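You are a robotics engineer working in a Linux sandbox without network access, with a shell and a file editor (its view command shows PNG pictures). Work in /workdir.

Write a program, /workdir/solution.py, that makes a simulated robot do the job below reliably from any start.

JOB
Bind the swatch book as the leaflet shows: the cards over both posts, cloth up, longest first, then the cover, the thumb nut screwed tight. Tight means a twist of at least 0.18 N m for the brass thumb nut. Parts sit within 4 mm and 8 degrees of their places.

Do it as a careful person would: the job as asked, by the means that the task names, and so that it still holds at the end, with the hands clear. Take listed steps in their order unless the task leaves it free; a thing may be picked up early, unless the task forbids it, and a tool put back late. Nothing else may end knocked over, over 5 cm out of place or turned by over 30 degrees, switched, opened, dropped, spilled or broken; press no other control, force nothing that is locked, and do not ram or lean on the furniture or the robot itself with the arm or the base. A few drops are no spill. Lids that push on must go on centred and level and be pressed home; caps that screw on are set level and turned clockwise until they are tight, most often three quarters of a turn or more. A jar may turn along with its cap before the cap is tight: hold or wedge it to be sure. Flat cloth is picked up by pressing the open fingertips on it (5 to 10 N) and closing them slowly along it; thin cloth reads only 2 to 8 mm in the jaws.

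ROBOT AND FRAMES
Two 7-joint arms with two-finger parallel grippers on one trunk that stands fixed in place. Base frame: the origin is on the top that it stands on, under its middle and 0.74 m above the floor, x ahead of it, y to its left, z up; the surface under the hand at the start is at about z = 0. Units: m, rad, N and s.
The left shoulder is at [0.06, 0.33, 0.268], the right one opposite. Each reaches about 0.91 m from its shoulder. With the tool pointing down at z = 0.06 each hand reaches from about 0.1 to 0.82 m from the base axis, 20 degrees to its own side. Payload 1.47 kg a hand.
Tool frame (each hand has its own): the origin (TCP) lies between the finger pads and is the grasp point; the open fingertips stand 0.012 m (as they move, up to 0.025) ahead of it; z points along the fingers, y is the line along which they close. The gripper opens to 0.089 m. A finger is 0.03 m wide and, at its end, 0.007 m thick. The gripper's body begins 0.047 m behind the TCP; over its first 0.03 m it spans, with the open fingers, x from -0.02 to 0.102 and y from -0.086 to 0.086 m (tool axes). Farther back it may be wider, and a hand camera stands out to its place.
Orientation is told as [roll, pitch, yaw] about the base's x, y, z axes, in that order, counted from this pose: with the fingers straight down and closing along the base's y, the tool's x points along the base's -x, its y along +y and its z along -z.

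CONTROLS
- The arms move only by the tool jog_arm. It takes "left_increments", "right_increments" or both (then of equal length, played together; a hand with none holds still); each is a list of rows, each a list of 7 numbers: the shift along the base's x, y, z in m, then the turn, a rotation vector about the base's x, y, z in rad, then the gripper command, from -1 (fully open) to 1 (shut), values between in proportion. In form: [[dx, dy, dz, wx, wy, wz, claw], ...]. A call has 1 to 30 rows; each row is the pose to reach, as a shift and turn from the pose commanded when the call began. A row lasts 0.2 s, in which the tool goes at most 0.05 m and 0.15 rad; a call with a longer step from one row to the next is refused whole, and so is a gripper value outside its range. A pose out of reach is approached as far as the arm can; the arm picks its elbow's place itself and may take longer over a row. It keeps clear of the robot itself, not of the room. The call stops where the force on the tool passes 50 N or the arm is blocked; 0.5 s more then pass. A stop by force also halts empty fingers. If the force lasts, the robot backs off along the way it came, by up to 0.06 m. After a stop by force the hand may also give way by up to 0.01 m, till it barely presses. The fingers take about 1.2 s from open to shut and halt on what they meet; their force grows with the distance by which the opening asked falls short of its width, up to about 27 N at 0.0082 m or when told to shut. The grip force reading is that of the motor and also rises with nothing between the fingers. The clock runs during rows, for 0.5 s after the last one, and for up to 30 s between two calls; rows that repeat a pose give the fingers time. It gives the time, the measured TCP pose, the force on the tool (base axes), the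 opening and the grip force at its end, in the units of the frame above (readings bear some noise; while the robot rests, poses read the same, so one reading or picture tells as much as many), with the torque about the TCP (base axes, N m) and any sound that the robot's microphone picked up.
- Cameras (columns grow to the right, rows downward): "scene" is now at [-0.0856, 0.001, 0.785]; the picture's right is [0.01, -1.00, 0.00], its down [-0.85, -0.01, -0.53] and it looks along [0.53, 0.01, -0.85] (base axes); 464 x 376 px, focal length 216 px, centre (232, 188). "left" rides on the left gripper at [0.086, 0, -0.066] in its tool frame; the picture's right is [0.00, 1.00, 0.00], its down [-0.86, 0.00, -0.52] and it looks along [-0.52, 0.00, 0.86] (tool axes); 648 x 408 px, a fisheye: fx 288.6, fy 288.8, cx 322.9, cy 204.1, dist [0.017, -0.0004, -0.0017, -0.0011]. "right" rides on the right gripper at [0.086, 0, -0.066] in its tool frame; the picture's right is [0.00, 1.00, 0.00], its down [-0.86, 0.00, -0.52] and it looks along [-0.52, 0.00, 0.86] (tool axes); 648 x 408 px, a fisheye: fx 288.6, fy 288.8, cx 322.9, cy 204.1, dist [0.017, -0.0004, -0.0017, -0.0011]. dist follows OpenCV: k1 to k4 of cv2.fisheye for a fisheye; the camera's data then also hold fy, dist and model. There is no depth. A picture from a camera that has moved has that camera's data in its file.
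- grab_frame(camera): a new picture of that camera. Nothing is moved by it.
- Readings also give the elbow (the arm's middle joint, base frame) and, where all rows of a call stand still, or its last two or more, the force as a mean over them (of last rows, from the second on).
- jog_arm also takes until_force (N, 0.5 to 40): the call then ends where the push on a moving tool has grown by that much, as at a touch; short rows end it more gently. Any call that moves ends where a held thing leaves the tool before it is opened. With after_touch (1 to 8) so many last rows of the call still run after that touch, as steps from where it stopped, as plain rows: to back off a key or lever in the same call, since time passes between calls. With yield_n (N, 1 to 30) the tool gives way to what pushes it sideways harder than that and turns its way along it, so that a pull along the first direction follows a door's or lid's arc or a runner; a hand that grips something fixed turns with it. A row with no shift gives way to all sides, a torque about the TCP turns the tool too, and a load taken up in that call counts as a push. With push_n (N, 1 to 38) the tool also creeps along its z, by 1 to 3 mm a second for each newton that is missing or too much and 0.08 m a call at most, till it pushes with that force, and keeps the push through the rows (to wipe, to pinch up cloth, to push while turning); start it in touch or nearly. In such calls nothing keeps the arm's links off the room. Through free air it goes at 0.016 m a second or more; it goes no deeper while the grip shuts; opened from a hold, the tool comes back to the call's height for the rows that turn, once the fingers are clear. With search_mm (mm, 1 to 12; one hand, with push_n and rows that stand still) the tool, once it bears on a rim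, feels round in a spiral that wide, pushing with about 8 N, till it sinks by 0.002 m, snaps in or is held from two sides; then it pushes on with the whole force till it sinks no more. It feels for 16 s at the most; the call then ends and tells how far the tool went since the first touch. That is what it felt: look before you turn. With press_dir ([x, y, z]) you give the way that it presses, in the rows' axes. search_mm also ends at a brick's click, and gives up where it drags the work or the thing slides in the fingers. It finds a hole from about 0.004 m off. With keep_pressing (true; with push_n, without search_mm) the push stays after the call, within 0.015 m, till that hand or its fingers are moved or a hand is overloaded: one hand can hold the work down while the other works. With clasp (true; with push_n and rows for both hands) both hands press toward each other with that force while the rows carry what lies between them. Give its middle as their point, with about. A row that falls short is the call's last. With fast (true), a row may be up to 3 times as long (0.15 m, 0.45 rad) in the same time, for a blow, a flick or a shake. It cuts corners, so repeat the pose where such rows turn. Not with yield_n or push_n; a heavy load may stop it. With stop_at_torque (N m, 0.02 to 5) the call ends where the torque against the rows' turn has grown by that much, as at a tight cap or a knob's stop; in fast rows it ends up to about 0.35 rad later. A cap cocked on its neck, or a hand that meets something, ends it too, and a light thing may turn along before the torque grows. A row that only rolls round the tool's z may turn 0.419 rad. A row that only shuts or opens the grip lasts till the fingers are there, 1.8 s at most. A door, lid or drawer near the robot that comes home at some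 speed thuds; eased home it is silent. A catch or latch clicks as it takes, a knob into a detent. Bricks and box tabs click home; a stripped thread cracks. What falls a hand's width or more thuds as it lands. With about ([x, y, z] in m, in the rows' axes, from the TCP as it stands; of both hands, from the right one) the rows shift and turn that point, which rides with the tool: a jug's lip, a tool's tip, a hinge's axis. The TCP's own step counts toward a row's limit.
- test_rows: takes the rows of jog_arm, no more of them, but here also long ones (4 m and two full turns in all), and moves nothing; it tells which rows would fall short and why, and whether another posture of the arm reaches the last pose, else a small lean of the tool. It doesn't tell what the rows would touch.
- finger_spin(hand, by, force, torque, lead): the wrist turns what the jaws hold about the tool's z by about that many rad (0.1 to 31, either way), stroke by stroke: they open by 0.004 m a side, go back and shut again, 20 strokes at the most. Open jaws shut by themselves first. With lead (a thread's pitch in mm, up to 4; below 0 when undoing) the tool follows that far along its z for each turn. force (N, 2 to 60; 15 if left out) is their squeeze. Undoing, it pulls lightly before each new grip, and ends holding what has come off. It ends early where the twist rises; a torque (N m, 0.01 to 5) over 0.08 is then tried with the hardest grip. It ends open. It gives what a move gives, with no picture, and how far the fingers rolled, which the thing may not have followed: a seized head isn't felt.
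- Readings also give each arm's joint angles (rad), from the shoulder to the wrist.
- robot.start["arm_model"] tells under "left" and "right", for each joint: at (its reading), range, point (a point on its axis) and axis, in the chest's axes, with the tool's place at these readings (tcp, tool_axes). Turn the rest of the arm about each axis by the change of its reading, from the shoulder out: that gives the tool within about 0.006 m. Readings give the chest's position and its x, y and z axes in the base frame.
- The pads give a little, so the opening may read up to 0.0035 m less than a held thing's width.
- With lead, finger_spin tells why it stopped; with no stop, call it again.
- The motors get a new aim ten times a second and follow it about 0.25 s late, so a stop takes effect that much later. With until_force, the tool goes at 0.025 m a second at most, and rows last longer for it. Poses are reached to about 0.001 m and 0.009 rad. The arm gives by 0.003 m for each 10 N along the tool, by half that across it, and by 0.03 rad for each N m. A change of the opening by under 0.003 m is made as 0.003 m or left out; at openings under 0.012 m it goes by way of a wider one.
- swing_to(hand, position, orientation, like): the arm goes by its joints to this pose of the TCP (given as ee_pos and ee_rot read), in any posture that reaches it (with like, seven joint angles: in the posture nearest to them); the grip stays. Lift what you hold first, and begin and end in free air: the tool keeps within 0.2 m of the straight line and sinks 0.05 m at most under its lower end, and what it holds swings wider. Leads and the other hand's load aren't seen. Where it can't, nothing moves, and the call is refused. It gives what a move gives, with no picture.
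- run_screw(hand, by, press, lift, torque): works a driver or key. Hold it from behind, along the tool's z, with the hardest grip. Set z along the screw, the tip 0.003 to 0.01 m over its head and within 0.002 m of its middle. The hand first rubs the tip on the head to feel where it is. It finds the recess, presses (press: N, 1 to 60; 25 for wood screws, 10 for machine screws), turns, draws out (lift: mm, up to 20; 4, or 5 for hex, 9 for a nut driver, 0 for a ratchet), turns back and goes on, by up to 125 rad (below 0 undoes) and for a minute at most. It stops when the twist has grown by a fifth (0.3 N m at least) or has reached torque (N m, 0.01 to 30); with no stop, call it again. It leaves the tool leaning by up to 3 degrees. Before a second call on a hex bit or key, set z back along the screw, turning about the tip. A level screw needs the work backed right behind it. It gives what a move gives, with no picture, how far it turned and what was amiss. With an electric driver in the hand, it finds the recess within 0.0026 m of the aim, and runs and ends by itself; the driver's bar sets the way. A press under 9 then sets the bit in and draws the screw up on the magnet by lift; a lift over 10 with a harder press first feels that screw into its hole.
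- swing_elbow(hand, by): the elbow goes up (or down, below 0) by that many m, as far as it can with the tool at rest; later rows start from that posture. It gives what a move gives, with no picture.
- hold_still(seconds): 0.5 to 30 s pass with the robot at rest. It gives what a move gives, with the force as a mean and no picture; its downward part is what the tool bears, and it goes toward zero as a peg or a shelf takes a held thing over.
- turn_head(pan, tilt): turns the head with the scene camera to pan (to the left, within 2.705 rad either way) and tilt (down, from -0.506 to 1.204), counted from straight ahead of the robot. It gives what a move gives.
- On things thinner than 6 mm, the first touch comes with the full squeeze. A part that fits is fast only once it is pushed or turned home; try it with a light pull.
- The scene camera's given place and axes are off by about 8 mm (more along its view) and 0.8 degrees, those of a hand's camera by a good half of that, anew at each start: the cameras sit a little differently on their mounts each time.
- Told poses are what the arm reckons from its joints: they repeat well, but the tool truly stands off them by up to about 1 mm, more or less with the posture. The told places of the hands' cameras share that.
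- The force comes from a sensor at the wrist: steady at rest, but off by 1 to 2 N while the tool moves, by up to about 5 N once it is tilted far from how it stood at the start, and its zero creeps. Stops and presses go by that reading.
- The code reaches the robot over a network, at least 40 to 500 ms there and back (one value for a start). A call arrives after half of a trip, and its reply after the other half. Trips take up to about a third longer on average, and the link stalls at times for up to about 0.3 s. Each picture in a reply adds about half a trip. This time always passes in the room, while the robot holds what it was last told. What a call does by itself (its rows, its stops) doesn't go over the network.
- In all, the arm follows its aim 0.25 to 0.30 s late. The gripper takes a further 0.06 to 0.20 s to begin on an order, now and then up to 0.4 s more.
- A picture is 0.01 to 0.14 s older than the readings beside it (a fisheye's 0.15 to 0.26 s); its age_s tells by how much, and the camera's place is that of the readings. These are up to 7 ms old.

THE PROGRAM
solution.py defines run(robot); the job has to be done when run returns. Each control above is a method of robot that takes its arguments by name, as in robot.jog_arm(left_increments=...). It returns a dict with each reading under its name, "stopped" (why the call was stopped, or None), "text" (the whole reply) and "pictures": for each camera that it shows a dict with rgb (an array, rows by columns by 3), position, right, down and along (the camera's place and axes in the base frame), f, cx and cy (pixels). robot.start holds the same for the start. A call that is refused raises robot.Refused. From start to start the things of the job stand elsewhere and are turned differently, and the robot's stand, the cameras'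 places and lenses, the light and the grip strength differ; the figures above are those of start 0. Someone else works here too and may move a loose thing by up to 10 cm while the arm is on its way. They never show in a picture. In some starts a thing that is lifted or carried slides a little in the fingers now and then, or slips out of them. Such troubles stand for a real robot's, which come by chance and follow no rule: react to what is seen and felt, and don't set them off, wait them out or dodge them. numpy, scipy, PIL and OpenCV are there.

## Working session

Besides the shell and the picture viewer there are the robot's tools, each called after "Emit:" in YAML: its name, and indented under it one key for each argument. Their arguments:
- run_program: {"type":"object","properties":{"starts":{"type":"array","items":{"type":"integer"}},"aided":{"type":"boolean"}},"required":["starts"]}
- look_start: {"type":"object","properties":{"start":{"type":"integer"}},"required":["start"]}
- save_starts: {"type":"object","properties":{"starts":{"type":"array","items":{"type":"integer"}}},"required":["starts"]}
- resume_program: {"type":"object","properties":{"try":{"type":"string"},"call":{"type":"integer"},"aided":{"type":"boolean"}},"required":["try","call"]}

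Start 0 reads:
time_s: 0.0
left_ee_pos: [0.4019, 0.2298, 0.2939]
left_ee_rot: [0.0, 0.002, 0.002]
left_force: [0.0, 0.0, 0.0]
left_wrist_torque: [0.0, 0.0, 0.0]
left_opening: 0.0889
left_finger_force: 0.0
left_joint angles: [1.194, -0.586, -0.712, 2.239, -0.377, 1.382, -2.498]
left_elbow: [0.0438, 0.4629, 0.534]
right_ee_pos: [0.3811, -0.0903, 0.3495]
right_ee_rot: [0.0, 0.0, 0.0]
right_force: [0.0, 0.0, 0.0]
right_wrist_torque: [0.0, 0.0, 0.0]
right_opening: 0.0889
right_finger_force: 0.1
right_joint angles: [0.784, -0.264, -0.122, 1.965, -0.031, 1.438, -2.471]
right_elbow: [0.0459, -0.3532, 0.564]
chest position: [0.0, -0.0001, 0.2678]
chest axes: [[1.0, 0.0004, 0.0], [-0.0004, 1.0, 0.0], [0.0, 0.0, 1.0]]
head pan, tilt: [0.014, 1.012]
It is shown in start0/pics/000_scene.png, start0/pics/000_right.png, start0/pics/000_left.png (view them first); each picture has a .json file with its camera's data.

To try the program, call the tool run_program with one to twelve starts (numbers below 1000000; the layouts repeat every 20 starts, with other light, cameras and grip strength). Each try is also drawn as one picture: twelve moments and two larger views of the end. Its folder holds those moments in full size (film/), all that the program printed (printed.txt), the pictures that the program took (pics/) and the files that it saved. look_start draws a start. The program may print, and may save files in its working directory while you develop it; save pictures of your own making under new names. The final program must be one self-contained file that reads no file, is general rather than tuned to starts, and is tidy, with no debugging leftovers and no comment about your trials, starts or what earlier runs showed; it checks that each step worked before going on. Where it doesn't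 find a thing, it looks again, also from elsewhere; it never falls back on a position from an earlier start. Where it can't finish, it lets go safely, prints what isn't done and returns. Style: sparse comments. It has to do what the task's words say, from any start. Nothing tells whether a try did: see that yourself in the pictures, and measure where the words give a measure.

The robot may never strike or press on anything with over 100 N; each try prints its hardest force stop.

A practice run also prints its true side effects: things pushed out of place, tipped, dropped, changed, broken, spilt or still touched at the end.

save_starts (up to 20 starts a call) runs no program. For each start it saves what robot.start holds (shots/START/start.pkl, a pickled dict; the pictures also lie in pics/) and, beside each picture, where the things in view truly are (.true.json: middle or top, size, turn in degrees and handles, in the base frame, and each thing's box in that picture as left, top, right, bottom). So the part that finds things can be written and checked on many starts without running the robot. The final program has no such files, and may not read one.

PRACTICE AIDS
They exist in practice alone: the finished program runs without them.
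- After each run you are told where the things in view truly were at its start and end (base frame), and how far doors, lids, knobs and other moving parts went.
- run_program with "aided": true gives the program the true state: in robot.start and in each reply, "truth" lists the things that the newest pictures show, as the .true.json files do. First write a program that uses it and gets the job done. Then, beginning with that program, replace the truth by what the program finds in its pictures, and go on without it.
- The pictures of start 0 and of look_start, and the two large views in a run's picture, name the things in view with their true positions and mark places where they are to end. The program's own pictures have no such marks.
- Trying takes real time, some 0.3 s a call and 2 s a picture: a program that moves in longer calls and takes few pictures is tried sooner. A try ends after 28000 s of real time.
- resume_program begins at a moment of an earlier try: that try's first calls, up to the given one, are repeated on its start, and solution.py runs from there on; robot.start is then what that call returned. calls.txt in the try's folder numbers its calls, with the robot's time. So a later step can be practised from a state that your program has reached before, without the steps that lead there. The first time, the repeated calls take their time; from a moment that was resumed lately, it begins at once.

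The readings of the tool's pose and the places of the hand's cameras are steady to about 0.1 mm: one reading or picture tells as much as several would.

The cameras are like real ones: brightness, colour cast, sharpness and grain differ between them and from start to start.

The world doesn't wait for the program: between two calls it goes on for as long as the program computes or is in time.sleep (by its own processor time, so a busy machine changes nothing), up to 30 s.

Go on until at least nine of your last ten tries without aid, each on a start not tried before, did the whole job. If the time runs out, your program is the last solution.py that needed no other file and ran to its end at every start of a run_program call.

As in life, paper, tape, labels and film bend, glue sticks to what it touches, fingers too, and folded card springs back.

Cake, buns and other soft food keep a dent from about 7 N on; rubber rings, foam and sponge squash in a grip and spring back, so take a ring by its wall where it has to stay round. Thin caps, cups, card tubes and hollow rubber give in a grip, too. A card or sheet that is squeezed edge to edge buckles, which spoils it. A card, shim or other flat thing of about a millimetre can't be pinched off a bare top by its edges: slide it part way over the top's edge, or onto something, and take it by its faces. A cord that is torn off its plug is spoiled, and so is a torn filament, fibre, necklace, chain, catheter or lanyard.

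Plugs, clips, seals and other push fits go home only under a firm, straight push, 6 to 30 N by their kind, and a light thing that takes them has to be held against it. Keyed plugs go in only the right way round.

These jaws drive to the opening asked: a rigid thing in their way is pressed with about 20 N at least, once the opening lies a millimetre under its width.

```bash
cd /workdir; ls -laR . | head -50; cat start0/pics/*.json; nproc; free -g; python3 -c "import cv2, scipy, numpy; print(cv2.__version__, scipy.__version__, numpy.__version__)"
```

```text
.:
total 16
drwxr-xr-x  4 agent agent 4096 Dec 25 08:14 .
drwxr-xr-x 22 root  root  4096 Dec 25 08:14 ..
drwxr-xr-x  2 agent agent 4096 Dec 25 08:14 pics
drwxr-xr-x  3 agent agent 4096 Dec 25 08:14 start0

./pics:
total 8
drwxr-xr-x 2 agent agent 4096 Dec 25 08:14 .
drwxr-xr-x 4 agent agent 4096 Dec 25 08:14 ..

./start0:
total 12
drwxr-xr-x 3 agent agent 4096 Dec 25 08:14 .
drwxr-xr-x 4 agent agent 4096 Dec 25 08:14 ..
drwxr-xr-x 2 agent agent 4096 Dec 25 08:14 pics

./start0/pics:
total 1124
drwxr-xr-x 2 agent agent   4096 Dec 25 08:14 .
drwxr-xr-x 3 agent agent   4096 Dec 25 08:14 ..
-rw-r--r-- 1 agent agent    272 Jan  1  1970 000_left.json
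-rw-r--r-- 1 agent agent 452780 Jan  1  1970 000_left.png
-rw-r--r-- 1 agent agent    272 Jan  1  1970 000_right.json
-rw-r--r-- 1 agent agent 401284 Jan  1  1970 000_right.png
-rw-r--r-- 1 agent agent    197 Jan  1  1970 000_scene.json
-rw-r--r-- 1 agent agent 273799 Jan  1  1970 000_scene.png
{"position": [0.3153, 0.2296, 0.36], "right": [-0.0003, 1.0, -0.0018], "down": [0.8565, 0.0012, 0.5162], "along": [0.5162, -0.0014, -0.8565], "f": 288.6, "cx": 322.9, "cy": 204.1, "fy": 288.8, "dist": [0.017, -0.0004, -0.0017, -0.0011], "model": "fisheye", "age_s": 0.158}{"position": [0.2946, -0.0906, 0.4159], "right": [0.0003, 1.0, -0.0018], "down": [0.856, 0.0006, 0.5169], "along": [0.5169, -0.0018, -0.856], "f": 288.6, "cx": 322.9, "cy": 204.1, "fy": 288.8, "dist": [0.017, -0.0004, -0.0017, -0.0011], "model": "fisheye", "age_s": 0.213}{"position": [-0.0856, 0.001, 0.785], "right": [0.0141, -0.9999, 0.0], "down": [-0.8483, -0.0119, -0.5293], "along": [0.5293, 0.0075, -0.8484], "f": 215.6, "cx": 232.0, "cy": 188.0, "age_s": 0.105}2
               total        used        free      shared  buff/cache   available
Mem:               3           0           3           0           0           3
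Swap:              0           0           0
4.12.0 1.16.1 2.3.5
```

View /workdir/start0/pics/000_scene.png

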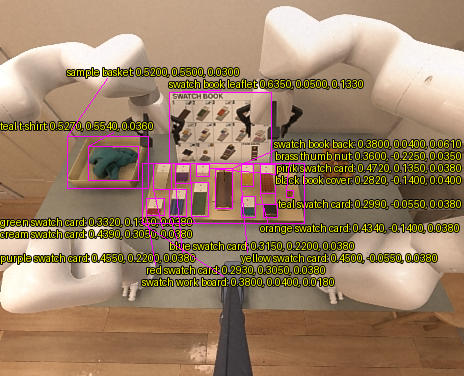

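View /workdir/start0/pics/000_right.png

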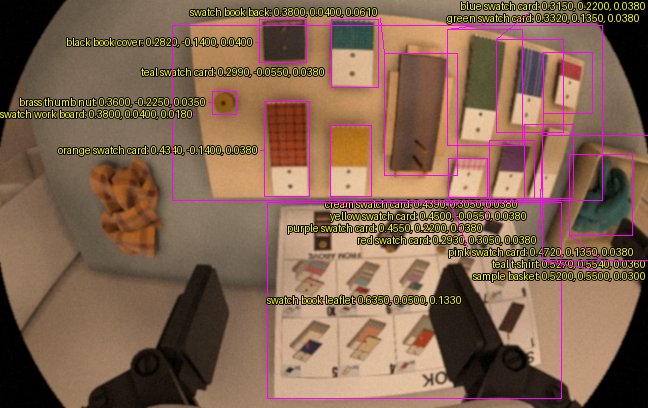

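View /workdir/start0/pics/000_left.png

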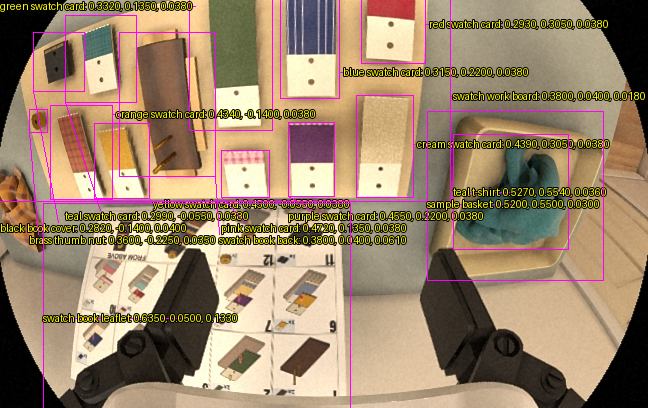

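Emit:
save_starts:
  starts: [0,1,2,3,4,5,6,7,8,9,10,11,12,13,14,15,16,17,18,19]

```text
shots/0: start.pkl, pics/000_scene.true.json, pics/000_right.true.json, pics/000_left.true.json
shots/1: start.pkl, pics/000_scene.true.json, pics/000_right.true.json, pics/000_left.true.json
shots/2: start.pkl, pics/000_scene.true.json, pics/000_right.true.json, pics/000_left.true.json
shots/3: start.pkl, pics/000_scene.true.json, pics/000_right.true.json, pics/000_left.true.json
shots/4: start.pkl, pics/000_scene.true.json, pics/000_right.true.json, pics/000_left.true.json
shots/5: start.pkl, pics/000_scene.true.json, pics/000_right.true.json, pics/000_left.true.json
shots/6: start.pkl, pics/000_scene.true.json, pics/000_right.true.json, pics/000_left.true.json
shots/7: start.pkl, pics/000_scene.true.json, pics/000_right.true.json, pics/000_left.true.json
shots/8: start.pkl, pics/000_scene.true.json, pics/000_right.true.json, pics/000_left.true.json
shots/9: start.pkl, pics/000_scene.true.json, pics/000_right.true.json, pics/000_left.true.json
shots/10: start.pkl, pics/000_scene.true.json, pics/000_right.true.json, pics/000_left.true.json
shots/11: start.pkl, pics/000_scene.true.json, pics/000_right.true.json, pics/000_left.true.json
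shots/12: start.pkl, pics/000_scene.true.json, pics/000_right.true.json, pics/000_left.true.json
shots/13: start.pkl, pics/000_scene.true.json, pics/000_right.true.json, pics/000_left.true.json
shots/14: start.pkl, pics/000_scene.true.json, pics/000_right.true.json, pics/000_left.true.json
shots/15: start.pkl, pics/000_scene.true.json, pics/000_right.true.json, pics/000_left.true.json
shots/16: start.pkl, pics/000_scene.true.json, pics/000_right.true.json, pics/000_left.true.json
shots/17: start.pkl, pics/000_scene.true.json, pics/000_right.true.json, pics/000_left.true.json
shots/18: start.pkl, pics/000_scene.true.json, pics/000_right.true.json, pics/000_left.true.json
shots/19: start.pkl, pics/000_scene.true.json, pics/000_right.true.json, pics/000_left.true.json
```

```bash
cd /workdir; ls -R shots/0; cat shots/0/pics/000_scene*.true.json
```

```text
shots/0:
pics
start.pkl

shots/0/pics:
000_left.json
000_left.png
000_left.true.json
000_right.json
000_right.png
000_right.true.json
000_scene.json
000_scene.png
000_scene.true.json
{"time_s": 0.0, "things": [{"name": "green swatch card", "centre": [0.332, 0.135, 0.038], "size": [0.052, 0.152, 0.004], "yaw": -90.0, "tilt": 0, "foot_top_z": [0.036, 0.04], "box": [191, 182, 208, 216]}, {"name": "orange swatch card", "centre": [0.434, -0.14, 0.038], "size": [0.052, 0.141, 0.004], "yaw": -90.0, "tilt": 0, "foot_top_z": [0.036, 0.04], "box": [260, 164, 275, 193]}, {"name": "cream swatch card", "centre": [0.439, 0.305, 0.038], "size": [0.052, 0.13, 0.004], "yaw": -90.0, "tilt": 0, "foot_top_z": [0.036, 0.04], "box": [153, 163, 171, 189]}, {"name": "blue swatch card", "centre": [0.315, 0.22, 0.038], "size": [0.052, 0.119, 0.004], "yaw": -90.0, "tilt": 0, "foot_top_z": [0.036, 0.04], "box": [169, 189, 186, 216]}, {"name": "yellow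 swatch card", "centre": [0.45, -0.055, 0.038], "size": [0.052, 0.108, 0.004], "yaw": -90.0, "tilt": 0, "foot_top_z": [0.036, 0.04], "box": [241, 164, 253, 186]}, {"name": "purple swatch card", "centre": [0.455, 0.22, 0.038], "size": [0.052, 0.097, 0.004], "yaw": -90.0, "tilt": 0, "foot_top_z": [0.036, 0.04], "box": [175, 164, 190, 183]}, {"name": "teal swatch card", "centre": [0.299, -0.055, 0.038], "size": [0.052, 0.086, 0.004], "yaw": -90.0, "tilt": 0, "foot_top_z": [0.036, 0.04], "box": [241, 196, 255, 217]}, {"name": "red swatch card", "centre": [0.293, 0.305, 0.038], "size": [0.052, 0.075, 0.004], "yaw": -90.0, "tilt": 0, "foot_top_z": [0.036, 0.04], "box": [146, 198, 164, 215]}, {"name": "pink swatch card", "centre": [0.472, 0.135, 0.038], "size": [0.052, 0.064, 0.004], "yaw": -90.0, "tilt": 0, "foot_top_z": [0.036, 0.04], "box": [196, 164, 209, 176]}, {"name": "black book cover", "centre": [0.282, -0.14, 0.04], "size": [0.052, 0.052, 0.008], "yaw": -90.0, "tilt": 0, "foot_top_z": [0.036, 0.044], "box": [263, 204, 277, 217]}, {"name": "brass thumb nut", "centre": [0.36, -0.225, 0.035], "size": [0.028, 0.028, 0.015], "yaw": -90.0, "tilt": 0, "foot_top_z": [0.027, 0.042], "box": [286, 190, 293, 197]}, {"name": "swatch book back", "centre": [0.38, 0.04, 0.061], "size": [0.066, 0.168, 0.067], "yaw": -90.0, "tilt": 0, "foot_top_z": [0.027, 0.094], "box": [215, 168, 232, 208]}, {"name": "swatch work board", "centre": [0.38, 0.04, 0.018], "size": [0.62, 0.268, 0.036], "yaw": -90.0, "tilt": 0, "foot_top_z": [0.0, 0.036], "box": [142, 163, 304, 223]}, {"name": "swatch book leaflet", "centre": [0.635, 0.05, 0.133], "size": [0.42, 0.193, 0.265], "yaw": -89.0, "tilt": 0, "foot_top_z": [0.0, 0.265], "box": [169, 92, 271, 163]}, {"name": "teal t-shirt", "centre": [0.527, 0.554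, 0.036], "corners": [[0.43, 0.507, 0.015], [0.584, 0.456, 0.011], [0.608, 0.644, 0.007], [0.476, 0.631, 0.007]], "top_z": 0.107, "own_corners": [[0.519, 0.572, 0.025], [0.513, 0.552, 0.005], [0.588, 0.535, 0.005], [0.423, 0.53, 0.012]], "lies_open": 0.19, "neck": [0.524, 0.492, 0.005], "box": [88, 146, 138, 180]}, {"name": "sample basket", "centre": [0.52, 0.55, 0.03], "size": [0.27, 0.25, 0.06], "yaw": -90.0, "tilt": 0, "foot_top_z": [0.0, 0.06], "box": [67, 136, 148, 188]}]}
```

```bash
cd /workdir; cat > show_truth.py <<'E'
import json,sys,pickle
for s in range(20):
    t=json.load(open(f'shots/{s}/pics/000_scene.true.json'))
    st=pickle.load(open(f'shots/{s}/start.pkl','rb'))
    print('== start',s, st['left_ee_pos'], st['right_ee_pos'], st['chest position'] if 'chest position' in st else None)
    for th in t['things']:
        if 'size' in th: print('   ',th['name'],th['centre'],th['size'],th['yaw'],th.get('foot_top_z'))
        else: print('   ',th['name'],th['centre'])
E
python3 show_truth.py | head -150; python3 -c "
import pickle
st=pickle.load(open('shots/0/start.pkl','rb'))
for k,v in st.items():
    if k!='pictures': print(k,repr(v))
print({k:(v if k!='rgb' else v.shape) for k,v in st['pictures']['left'].items()})
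"
```

```text
== start 0 [0.4019, 0.2298, 0.2939] [0.3811, -0.0903, 0.3495] [0.0, -0.0001, 0.2678]
    green swatch card [0.332, 0.135, 0.038] [0.052, 0.152, 0.004] -90.0 [0.036, 0.04]
    orange swatch card [0.434, -0.14, 0.038] [0.052, 0.141, 0.004] -90.0 [0.036, 0.04]
    cream swatch card [0.439, 0.305, 0.038] [0.052, 0.13, 0.004] -90.0 [0.036, 0.04]
    blue swatch card [0.315, 0.22, 0.038] [0.052, 0.119, 0.004] -90.0 [0.036, 0.04]
    yellow swatch card [0.45, -0.055, 0.038] [0.052, 0.108, 0.004] -90.0 [0.036, 0.04]
    purple swatch card [0.455, 0.22, 0.038] [0.052, 0.097, 0.004] -90.0 [0.036, 0.04]
    teal swatch card [0.299, -0.055, 0.038] [0.052, 0.086, 0.004] -90.0 [0.036, 0.04]
    red swatch card [0.293, 0.305, 0.038] [0.052, 0.075, 0.004] -90.0 [0.036, 0.04]
    pink swatch card [0.472, 0.135, 0.038] [0.052, 0.064, 0.004] -90.0 [0.036, 0.04]
    black book cover [0.282, -0.14, 0.04] [0.052, 0.052, 0.008] -90.0 [0.036, 0.044]
    brass thumb nut [0.36, -0.225, 0.035] [0.028, 0.028, 0.015] -90.0 [0.027, 0.042]
    swatch book back [0.38, 0.04, 0.061] [0.066, 0.168, 0.067] -90.0 [0.027, 0.094]
    swatch work board [0.38, 0.04, 0.018] [0.62, 0.268, 0.036] -90.0 [0.0, 0.036]
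    swatch book leaflet [0.635, 0.05, 0.133] [0.42, 0.193, 0.265] -89.0 [0.0, 0.265]
    teal t-shirt [0.527, 0.554, 0.036]
    sample basket [0.52, 0.55, 0.03] [0.27, 0.25, 0.06] -90.0 [0.0, 0.06]
== start 1 [0.4209, 0.1928, 0.299] [0.3612, -0.1515, 0.3347] [0.0001, 0.0001, 0.2679]
    green swatch card [0.332, 0.085, 0.038] [0.052, 0.152, 0.004] -90.0 [0.036, 0.04]
    orange swatch card [0.434, -0.19, 0.038] [0.052, 0.141, 0.004] -90.0 [0.036, 0.04]
    cream swatch card [0.439, 0.255, 0.038] [0.052, 0.13, 0.004] -90.0 [0.036, 0.04]
    blue swatch card [0.315, 0.17, 0.038] [0.052, 0.119, 0.004] -90.0 [0.036, 0.04]
    yellow swatch card [0.45, -0.105, 0.038] [0.052, 0.108, 0.004] -90.0 [0.036, 0.04]
    purple swatch card [0.455, 0.17, 0.038] [0.052, 0.097, 0.004] -90.0 [0.036, 0.04]
    teal swatch card [0.299, -0.105, 0.038] [0.052, 0.086, 0.004] -90.0 [0.036, 0.04]
    red swatch card [0.293, 0.255, 0.038] [0.052, 0.075, 0.004] -90.0 [0.036, 0.04]
    pink swatch card [0.472, 0.085, 0.038] [0.052, 0.064, 0.004] -90.0 [0.036, 0.04]
    black book cover [0.282, -0.19, 0.04] [0.052, 0.052, 0.008] -90.0 [0.036, 0.044]
    brass thumb nut [0.36, -0.275, 0.035] [0.028, 0.028, 0.015] -90.0 [0.027, 0.042]
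    swatch book back [0.38, -0.01, 0.061] [0.066, 0.168, 0.067] -90.0 [0.027, 0.094]
    swatch work board [0.38, -0.01, 0.018] [0.62, 0.268, 0.036] -90.0 [0.0, 0.036]
    swatch book leaflet [0.643, -0.017, 0.133] [0.42, 0.193, 0.265] -92.0 [0.0, 0.265]
    teal t-shirt [0.527, 0.504, 0.036]
    sample basket [0.52, 0.5, 0.03] [0.27, 0.25, 0.06] -90.0 [0.0, 0.06]
== start 2 [0.3623, 0.149, 0.3405] [0.4172, -0.2017, 0.2885] [-0.0001, 0.0001, 0.2679]
    green swatch card [0.332, 0.085, 0.038] [0.052, 0.152, 0.004] -90.0 [0.036, 0.04]
    orange swatch card [0.434, -0.19, 0.038] [0.052, 0.141, 0.004] -90.0 [0.036, 0.04]
    cream swatch card [0.439, 0.255, 0.038] [0.052, 0.13, 0.004] -90.0 [0.036, 0.04]
    blue swatch card [0.315, 0.17, 0.038] [0.052, 0.119, 0.004] -90.0 [0.036, 0.04]
    yellow swatch card [0.45, -0.105, 0.038] [0.052, 0.108, 0.004] -90.0 [0.036, 0.04]
    purple swatch card [0.455, 0.17, 0.038] [0.052, 0.097, 0.004] -90.0 [0.036, 0.04]
    teal swatch card [0.299, -0.105, 0.038] [0.052, 0.086, 0.004] -90.0 [0.036, 0.04]
    red swatch card [0.293, 0.255, 0.038] [0.052, 0.075, 0.004] -90.0 [0.036, 0.04]
    pink swatch card [0.472, 0.085, 0.038] [0.052, 0.064, 0.004] -90.0 [0.036, 0.04]
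    black book cover [0.282, -0.19, 0.04] [0.052, 0.052, 0.008] -90.0 [0.036, 0.044]
    brass thumb nut [0.36, -0.275, 0.035] [0.028, 0.028, 0.015] -90.0 [0.027, 0.042]
    swatch book back [0.38, -0.01, 0.061] [0.066, 0.168, 0.067] -90.0 [0.027, 0.094]
    swatch work board [0.38, -0.01, 0.018] [0.62, 0.268, 0.036] -90.0 [0.0, 0.036]
    swatch book leaflet [0.636, 0.007, 0.133] [0.42, 0.193, 0.265] -91.0 [0.0, 0.265]
    checked neckerchief [0.542, -0.518, 0.021]
== start 3 [0.3617, 0.1498, 0.3518] [0.4062, -0.2217, 0.3093] [0.0, -0.0, 0.2679]
    green swatch card [0.332, 0.085, 0.038] [0.052, 0.152, 0.004] -90.0 [0.036, 0.04]
    orange swatch card [0.434, -0.19, 0.038] [0.052, 0.141, 0.004] -90.0 [0.036, 0.04]
    cream swatch card [0.439, 0.255, 0.038] [0.052, 0.13, 0.004] -90.0 [0.036, 0.04]
    blue swatch card [0.315, 0.17, 0.038] [0.052, 0.119, 0.004] -90.0 [0.036, 0.04]
    yellow swatch card [0.45, -0.105, 0.038] [0.052, 0.108, 0.004] -90.0 [0.036, 0.04]
    purple swatch card [0.455, 0.17, 0.038] [0.052, 0.097, 0.004] -90.0 [0.036, 0.04]
    teal swatch card [0.299, -0.105, 0.038] [0.052, 0.086, 0.004] -90.0 [0.036, 0.04]
    red swatch card [0.293, 0.255, 0.038] [0.052, 0.075, 0.004] -90.0 [0.036, 0.04]
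    pink swatch card [0.472, 0.085, 0.038] [0.052, 0.064, 0.004] -90.0 [0.036, 0.04]
    black book cover [0.282, -0.19, 0.04] [0.052, 0.052, 0.008] -90.0 [0.036, 0.044]
    brass thumb nut [0.36, -0.275, 0.035] [0.028, 0.028, 0.015] -90.0 [0.027, 0.042]
    swatch book back [0.38, -0.01, 0.061] [0.066, 0.168, 0.067] -90.0 [0.027, 0.094]
    swatch work board [0.38, -0.01, 0.018] [0.62, 0.268, 0.036] -90.0 [0.0, 0.036]
    swatch book leaflet [0.639, -0.035, 0.133] [0.42, 0.193, 0.265] -93.0 [0.0, 0.265]
    checked neckerchief [0.542, -0.518, 0.021]
== start 4 [0.3741, 0.1162, 0.3159] [0.423, -0.1875, 0.274] [0.0, -0.0002, 0.2681]
    green swatch card [0.332, 0.085, 0.038] [0.052, 0.152, 0.004] -90.0 [0.036, 0.04]
    orange swatch card [0.434, -0.19, 0.038] [0.052, 0.141, 0.004] -90.0 [0.036, 0.04]
    cream swatch card [0.439, 0.255, 0.038] [0.052, 0.13, 0.004] -90.0 [0.036, 0.04]
    blue swatch card [0.315, 0.17, 0.038] [0.052, 0.119, 0.004] -90.0 [0.036, 0.04]
    yellow swatch card [0.45, -0.105, 0.038] [0.052, 0.108, 0.004] -90.0 [0.036, 0.04]
    purple swatch card [0.455, 0.17, 0.038] [0.052, 0.097, 0.004] -90.0 [0.036, 0.04]
    teal swatch card [0.299, -0.105, 0.038] [0.052, 0.086, 0.004] -90.0 [0.036, 0.04]
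    red swatch card [0.293, 0.255, 0.038] [0.052, 0.075, 0.004] -90.0 [0.036, 0.04]
    pink swatch card [0.472, 0.085, 0.038] [0.052, 0.064, 0.004] -90.0 [0.036, 0.04]
    black book cover [0.282, -0.19, 0.04] [0.052, 0.052, 0.008] -90.0 [0.036, 0.044]
    brass thumb nut [0.36, -0.275, 0.035] [0.028, 0.028, 0.015] -90.0 [0.027, 0.042]
    swatch book back [0.38, -0.01, 0.061] [0.066, 0.168, 0.067] -90.0 [0.027, 0.094]
    swatch work board [0.38, -0.01, 0.018] [0.62, 0.268, 0.036] -90.0 [0.0, 0.036]
    swatch book leaflet [0.642, 0.006, 0.133] [0.42, 0.193, 0.265] -91.0 [0.0, 0.265]
    checked neckerchief [0.542, -0.518, 0.021]
== start 5 [0.3618, 0.1497, 0.3734] [0.4111, -0.2125, 0.2785] [0.0001, -0.0, 0.2678]
    green swatch card [0.332, 0.085, 0.038] [0.052, 0.152, 0.004] -90.0 [0.036, 0.04]
    orange swatch card [0.434, -0.19, 0.038] [0.052, 0.141, 0.004] -90.0 [0.036, 0.04]
    cream swatch card [0.439, 0.255, 0.038] [0.052, 0.13, 0.004] -90.0 [0.036, 0.04]
    blue swatch card [0.315, 0.17, 0.038] [0.052, 0.119, 0.004] -90.0 [0.036, 0.04]
    yellow swatch card [0.45, -0.105, 0.038] [0.052, 0.108, 0.004] -90.0 [0.036, 0.04]
    purple swatch card [0.455, 0.17, 0.038] [0.052, 0.097, 0.004] -90.0 [0.036, 0.04]
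    teal swatch card [0.299, -0.105, 0.038] [0.052, 0.086, 0.004] -90.0 [0.036, 0.04]
    red swatch card [0.293, 0.255, 0.038] [0.052, 0.075, 0.004] -90.0 [0.036, 0.04]
    pink swatch card [0.472, 0.085, 0.038] [0.052, 0.064, 0.004] -90.0 [0.036, 0.04]
    black book cover [0.282, -0.19, 0.04] [0.052, 0.052, 0.008] -90.0 [0.036, 0.044]
    brass thumb nut [0.36, -0.275, 0.035] [0.028, 0.028, 0.015] -90.0 [0.027, 0.042]
    swatch book back [0.38, -0.01, 0.061] [0.066, 0.168, 0.067] -90.0 [0.027, 0.094]
    swatch work board [0.38, -0.01, 0.018] [0.62, 0.268, 0.036] -90.0 [0.0, 0.036]
    swatch book leaflet [0.639, -0.005, 0.133] [0.42, 0.193, 0.265] -88.0 [0.0, 0.265]
    checked neckerchief [0.542, -0.518, 0.021]
== start 6 [0.4084, 0.2171, 0.2719] [0.3664, -0.1384, 0.3669] [-0.0001, -0.0, 0.268]
    green swatch card [0.332, 0.135, 0.038] [0.052, 0.152, 0.004] -90.0 [0.036, 0.04]
    orange swatch card [0.434, -0.14, 0.038] [0.052, 0.141, 0.004] -90.0 [0.036, 0.04]
    cream swatch card [0.439, 0.305, 0.038] [0.052, 0.13, 0.004] -90.0 [0.036, 0.04]
    blue swatch card [0.315, 0.22, 0.038] [0.052, 0.119, 0.004] -90.0 [0.036, 0.04]
    yellow swatch card [0.45, -0.055, 0.038] [0.052, 0.108, 0.004] -90.0 [0.036, 0.04]
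    purple swatch card [0.455, 0.22, 0.038] [0.052, 0.097, 0.004] -90.0 [0.036, 0.04]
    teal swatch card [0.299, -0.055, 0.038] [0.052, 0.086, 0.004] -90.0 [0.036, 0.04]
    red swatch card [0.293, 0.305, 0.038] [0.052, 0.075, 0.004] -90.0 [0.036, 0.04]
    pink swatch card [0.472, 0.135, 0.038] [0.052, 0.064, 0.004] -90.0 [0.036, 0.04]
    black book cover [0.282, -0.14, 0.04] [0.052, 0.052, 0.008] -90.0 [0.036, 0.044]
    brass thumb nut [0.36, -0.225, 0.035] [0.028, 0.028, 0.015] -90.0 [0.027, 0.042]
    swatch book back [0.38, 0.04, 0.061] [0.066, 0.168, 0.067] -90.0 [0.027, 0.094]
    swatch work board [0.38, 0.04, 0.018] [0.62, 0.268, 0.036] -90.0 [0.0, 0.036]
    swatch book leaflet [0.632, 0.016, 0.133] [0.42, 0.193, 0.265] -88.0 [0.0, 0.265]
    teal t-shirt [0.527, 0.554, 0.036]
    sample basket [0.52, 0.55, 0.03] [0.27, 0.25, 0.06] -90.0 [0.0, 0.06]
== start 7 [0.4328, 0.1631, 0.2674] [0.4226, -0.1884, 0.2917] [0.0001, -0.0, 0.2679]
    green swatch card [0.332, 0.085, 0.038] [0.052, 0.152, 0.004] -90.0 [0.036, 0.04]
    orange swatch card [0.434, -0.19, 0.038] [0.052, 0.141, 0.004] -90.0 [0.036, 0.04]
    cream swatch card [0.439, 0.255, 0.038] [0.052, 0.13, 0.004] -90.0 [0.036, 0.04]
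    blue swatch card [0.315, 0.17, 0.038] [0.052, 0.119, 0.004] -90.0 [0.036, 0.04]
    yellow swatch card [0.45, -0.105, 0.038] [0.052, 0.108, 0.004] -90.0 [0.036, 0.04]
    purple swatch card [0.455, 0.17, 0.038] [0.052, 0.097, 0.004] -90.0 [0.036, 0.04]
    teal swatch card [0.299, -0.105, 0.038] [0.052, 0.086, 0.004] -90.0 [0.036, 0.04]
    red swatch card [0.293, 0.255, 0.038] [0.052, 0.075, 0.004] -90.0 [0.036, 0.04]
    pink swatch card [0.472, 0.085, 0.038] [0.052, 0.064, 0.004] -90.0 [0.036, 0.04]
    black book cover [0.282, -0.19, 0.04] [0.052, 0.052, 0.008] -90.0 [0.036, 0.044]
    brass thumb nut [0.36, -0.275, 0.035] [0.028, 0.028, 0.015] -90.0 [0.027, 0.042]
    swatch book back [0.38, -0.01, 0.061] [0.066, 0.168, 0.067] -90.0 [0.027, 0.094]
    swatch work board [0.38, -0.01, 0.018] [0.62, 0.268, 0.036] -90.0 [0.0, 0.036]
    swatch book leaflet [0.644, 0.004, 0.133] [0.42, 0.193, 0.265] -88.0 [0.0, 0.265]
    teal t-shirt [0.527, 0.504, 0.036]
    sample basket [0.52, 0.5, 0.03] [0.27, 0.25, 0.06] -90.0 [0.0, 0.06]
== start 8 [0.3483, 0.1786, 0.3572] [0.3718, -0.1246, 0.3003] [-0.0001, 0.0001, 0.2678]
    green swatch card [0.332, 0.135, 0.038] [0.052, 0.152, 0.004] -90.0 [0.036, 0.04]
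    orange swatch card [0.433, -0.14, 0.038] [0.052, 0.141, 0.004] -90.0 [0.036, 0.04]
    cream swatch card [0.439, 0.305, 0.038] [0.052, 0.13, 0.004] -90.0 [0.036, 0.04]
    blue swatch card [0.315, 0.22, 0.038] [0.052, 0.119, 0.004] -90.0 [0.036, 0.04]
    yellow swatch card [0.45, -0.055, 0.038] [0.052, 0.108, 0.004] -90.0 [0.036, 0.04]
    purple swatch card [0.455, 0.22, 0.038] [0.052, 0.097, 0.004] -90.0 [0.036, 0.04]
    teal swatch card [0.299, -0.055, 0.038] [0.052, 0.086, 0.004] -90.0 [0.036, 0.04]
    red swatch card [0.293, 0.305, 0.038] [0.052, 0.075, 0.004] -90.0 [0.036, 0.04]
    pink swatch card [0.472, 0.135, 0.038] [0.052, 0.064, 0.004] -90.0 [0.036, 0.04]
    black book cover [0.282, -0.14, 0.04] [0.052, 0.052, 0.008] -90.0 [0.036, 0.044]
    brass thumb nut [0.36, -0.225, 0.035] [0.028, 0.028, 0.015] -90.0 [0.027, 0.042]
    swatch book back [0.38, 0.04, 0.061] [0.066, 0.168, 0.067] -90.0 [0.027, 0.094]
    swatch work board [0.38, 0.04, 0.018] [0.62, 0.268, 0.036] -90.0 [0.0, 0.036]
    swatch book leaflet [0.637, 0.149, 0.133] [0.42, 0.193, 0.265] -93.0 [0.0, 0.265]
== start 9 [0.3581, 0.1584, 0.3696] [0.3433, -0.1891, 0.3355] [0.0, -0.0, 0.2679]
    green swatch card [0.332, 0.085, 0.038] [0.052, 0.152, 0.004] -90.0 [0.036, 0.04]
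    orange swatch card [0.434, -0.19, 0.038] [0.052, 0.141, 0.004] -90.0 [0.036, 0.04]
stopped None
text 'time_s: 0.0\nleft_ee_pos: [0.4019, 0.2298, 0.2939]\nleft_ee_rot: [0.0, 0.002, 0.002]\nleft_force: [0.0, 0.0, 0.0]\nleft_wrist_torque: [0.0, 0.0, 0.0]\nleft_opening: 0.0889\nleft_finger_force: 0.0\nleft_joint angles: [1.194, -0.586, -0.712, 2.239, -0.377, 1.382, -2.498]\nleft_elbow: [0.0438, 0.4629, 0.534]\nright_ee_pos: [0.3811, -0.0903, 0.3495]\nright_ee_rot: [0.0, 0.0, 0.0]\nright_force: [0.0, 0.0, 0.0]\nright_wrist_torque: [0.0, 0.0, 0.0]\nright_opening: 0.0889\nright_finger_force: 0.1\nright_joint angles: [0.784, -0.264, -0.122, 1.965, -0.031, 1.438, -2.471]\nright_elbow: [0.0459, -0.3532, 0.564]\nchest position: [0.0, -0.0001, 0.2678]\nchest axes: [[1.0, 0.0004, 0.0], [-0.0004, 1.0, 0.0], [0.0, 0.0, 1.0]]\nhead pan, tilt: [0.014, 1.012]'
time_s 0.0
left_ee_pos [0.4019, 0.2298, 0.2939]
left_ee_rot [0.0, 0.002, 0.002]
left_force [0.0, 0.0, 0.0]
left_wrist_torque [0.0, 0.0, 0.0]
left_opening 0.0889
left_finger_force 0.0
left_joint angles [1.194, -0.586, -0.712, 2.239, -0.377, 1.382, -2.498]
left_elbow [0.0438, 0.4629, 0.534]
right_ee_pos [0.3811, -0.0903, 0.3495]
right_ee_rot [0.0, 0.0, 0.0]
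right_force [0.0, 0.0, 0.0]
right_wrist_torque [0.0, 0.0, 0.0]
right_opening 0.0889
right_finger_force 0.1
right_joint angles [0.784, -0.264, -0.122, 1.965, -0.031, 1.438, -2.471]
right_elbow [0.0459, -0.3532, 0.564]
chest position [0.0, -0.0001, 0.2678]
chest axes [[1.0, 0.0004, 0.0], [-0.0004, 1.0, 0.0], [0.0, 0.0, 1.0]]
head pan, tilt [0.014, 1.012]
arm_model {'left': {'at': [1.19398, -0.58608, -0.71262, 2.23873, -0.37647, 1.38317, -2.49669], 'range': [[-3.05433, 3.05433], [-2.02458, 2.05949], [-3.05433, 3.05433], [-0.05236, 3.15905], [-3.05433, 3.05433], [-1.65806, 3.10669], [-3.05433, 3.05433]], 'point': [[0.06, 0.33, 0.0], [0.06, 0.33, 0.0], [0.0004, 0.4807, 0.2441], [0.0445, 0.4625, 0.2661], [0.3414, 0.2752, 0.2727], [0.3414, 0.2752, 0.2727], [0.4021, 0.2296, 0.1756]], 'axis': [[0.0, 0.0, -1.0], [0.9299, 0.3679, 0.0], [0.2035, -0.5143, -0.8332], [0.5032, 0.7849, -0.3616], [-0.7854, 0.5899, 0.1875], [0.6005, 0.7997, -0.0005], [0.0011, -0.0002, 1.0]], 'slides': [False, False, False, False, False, False, False], 'tcp': [0.4019, 0.2296, 0.0258], 'tool_axes': [[-1.0, -0.0008, 0.0011], [-0.0008, 1.0, 0.0002], [-0.0011, 0.0002, -1.0]]}, 'right': {'at': [0.78435, -0.26372, -0.12217, 1.96454, -0.03211, 1.43885, -2.47121], 'range': [[-3.05433, 3.05433], [-2.02458, 2.05949], [-3.05433, 3.05433], [-0.05236, 3.15905], [-3.05433, 3.05433], [-1.65806, 3.10669], [-3.05433, 3.05433]], 'point': [[0.06, -0.33, 0.0], [0.06, -0.33, 0.0], [0.0059, -0.3839, 0.2829], [0.0461, -0.3529, 0.2965], [0.3216, -0.1375, 0.3282], [0.3216, -0.1375, 0.3282], [0.3811, -0.0903, 0.2312]], 'axis': [[0.0, 0.0, 1.0], [-0.7064, 0.7079, 0.0], [-0.1845, -0.1841, 0.9654], [-0.6178, 0.7857, 0.0318], [0.7766, 0.6161, -0.1316], [-0.6215, 0.7835, 0.0], [0.0, 0.0, -1.0]], 'slides': [False, False, False, False, False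, False, False], 'tcp': [0.3812, -0.0903, 0.0814], 'tool_axes': [[-1.0, -0.0003, 0.0], [-0.0003, 1.0, 0.0], [0.0, 0.0, -1.0]]}}
{'position': array([0.3153, 0.2296, 0.36  ]), 'right': array([-3.0e-04,  1.0e+00, -1.8e-03]), 'down': array([0.8565, 0.0012, 0.5162]), 'along': array([ 0.5162, -0.0014, -0.8565]), 'f': 288.6, 'cx': 322.9, 'cy': 204.1, 'fy': 288.8, 'dist': array([ 0.017 , -0.0004, -0.0017, -0.0011]), 'model': 'fisheye', 'age_s': 0.158, 'rgb': (408, 648, 3)}Traceback (most recent call last):
  File "/workdir/show_truth.py", line 7, in <module>
    if 'size' in th: print('   ',th['name'],th['centre'],th['size'],th['yaw'],th.get('foot_top_z'))
                     ~~~~~^^^^^^^^^^^^^^^^^^^^^^^^^^^^^^^^^^^^^^^^^^^^^^^^^^^^^^^^^^^^^^^^^^^^^^^^^
BrokenPipeError: [Errno 32] Broken pipe
```

```bash
cd /workdir; mkdir -p v; python3 -c "
from PIL import Image
for cam,name in (('scene','a'),('left','b'),('right','c')):
  ims=[Image.open(f'shots/{s}/pics/000_{cam}.png') for s in range(20)]
  w,h=ims[0].size
  nc=4 if cam=='scene' else 3
  for p in range(2):
    sub=ims[p*12:(p+1)*12]
    M=Image.new('RGB',(w*nc,h*((len(sub)+nc-1)//nc)))
    for i,im in enumerate(sub): M.paste(im,((i%nc)*w,(i//nc)*h))
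    M.save(f'v/{cam}{p}.png')
"
```

```text
(no output)
```

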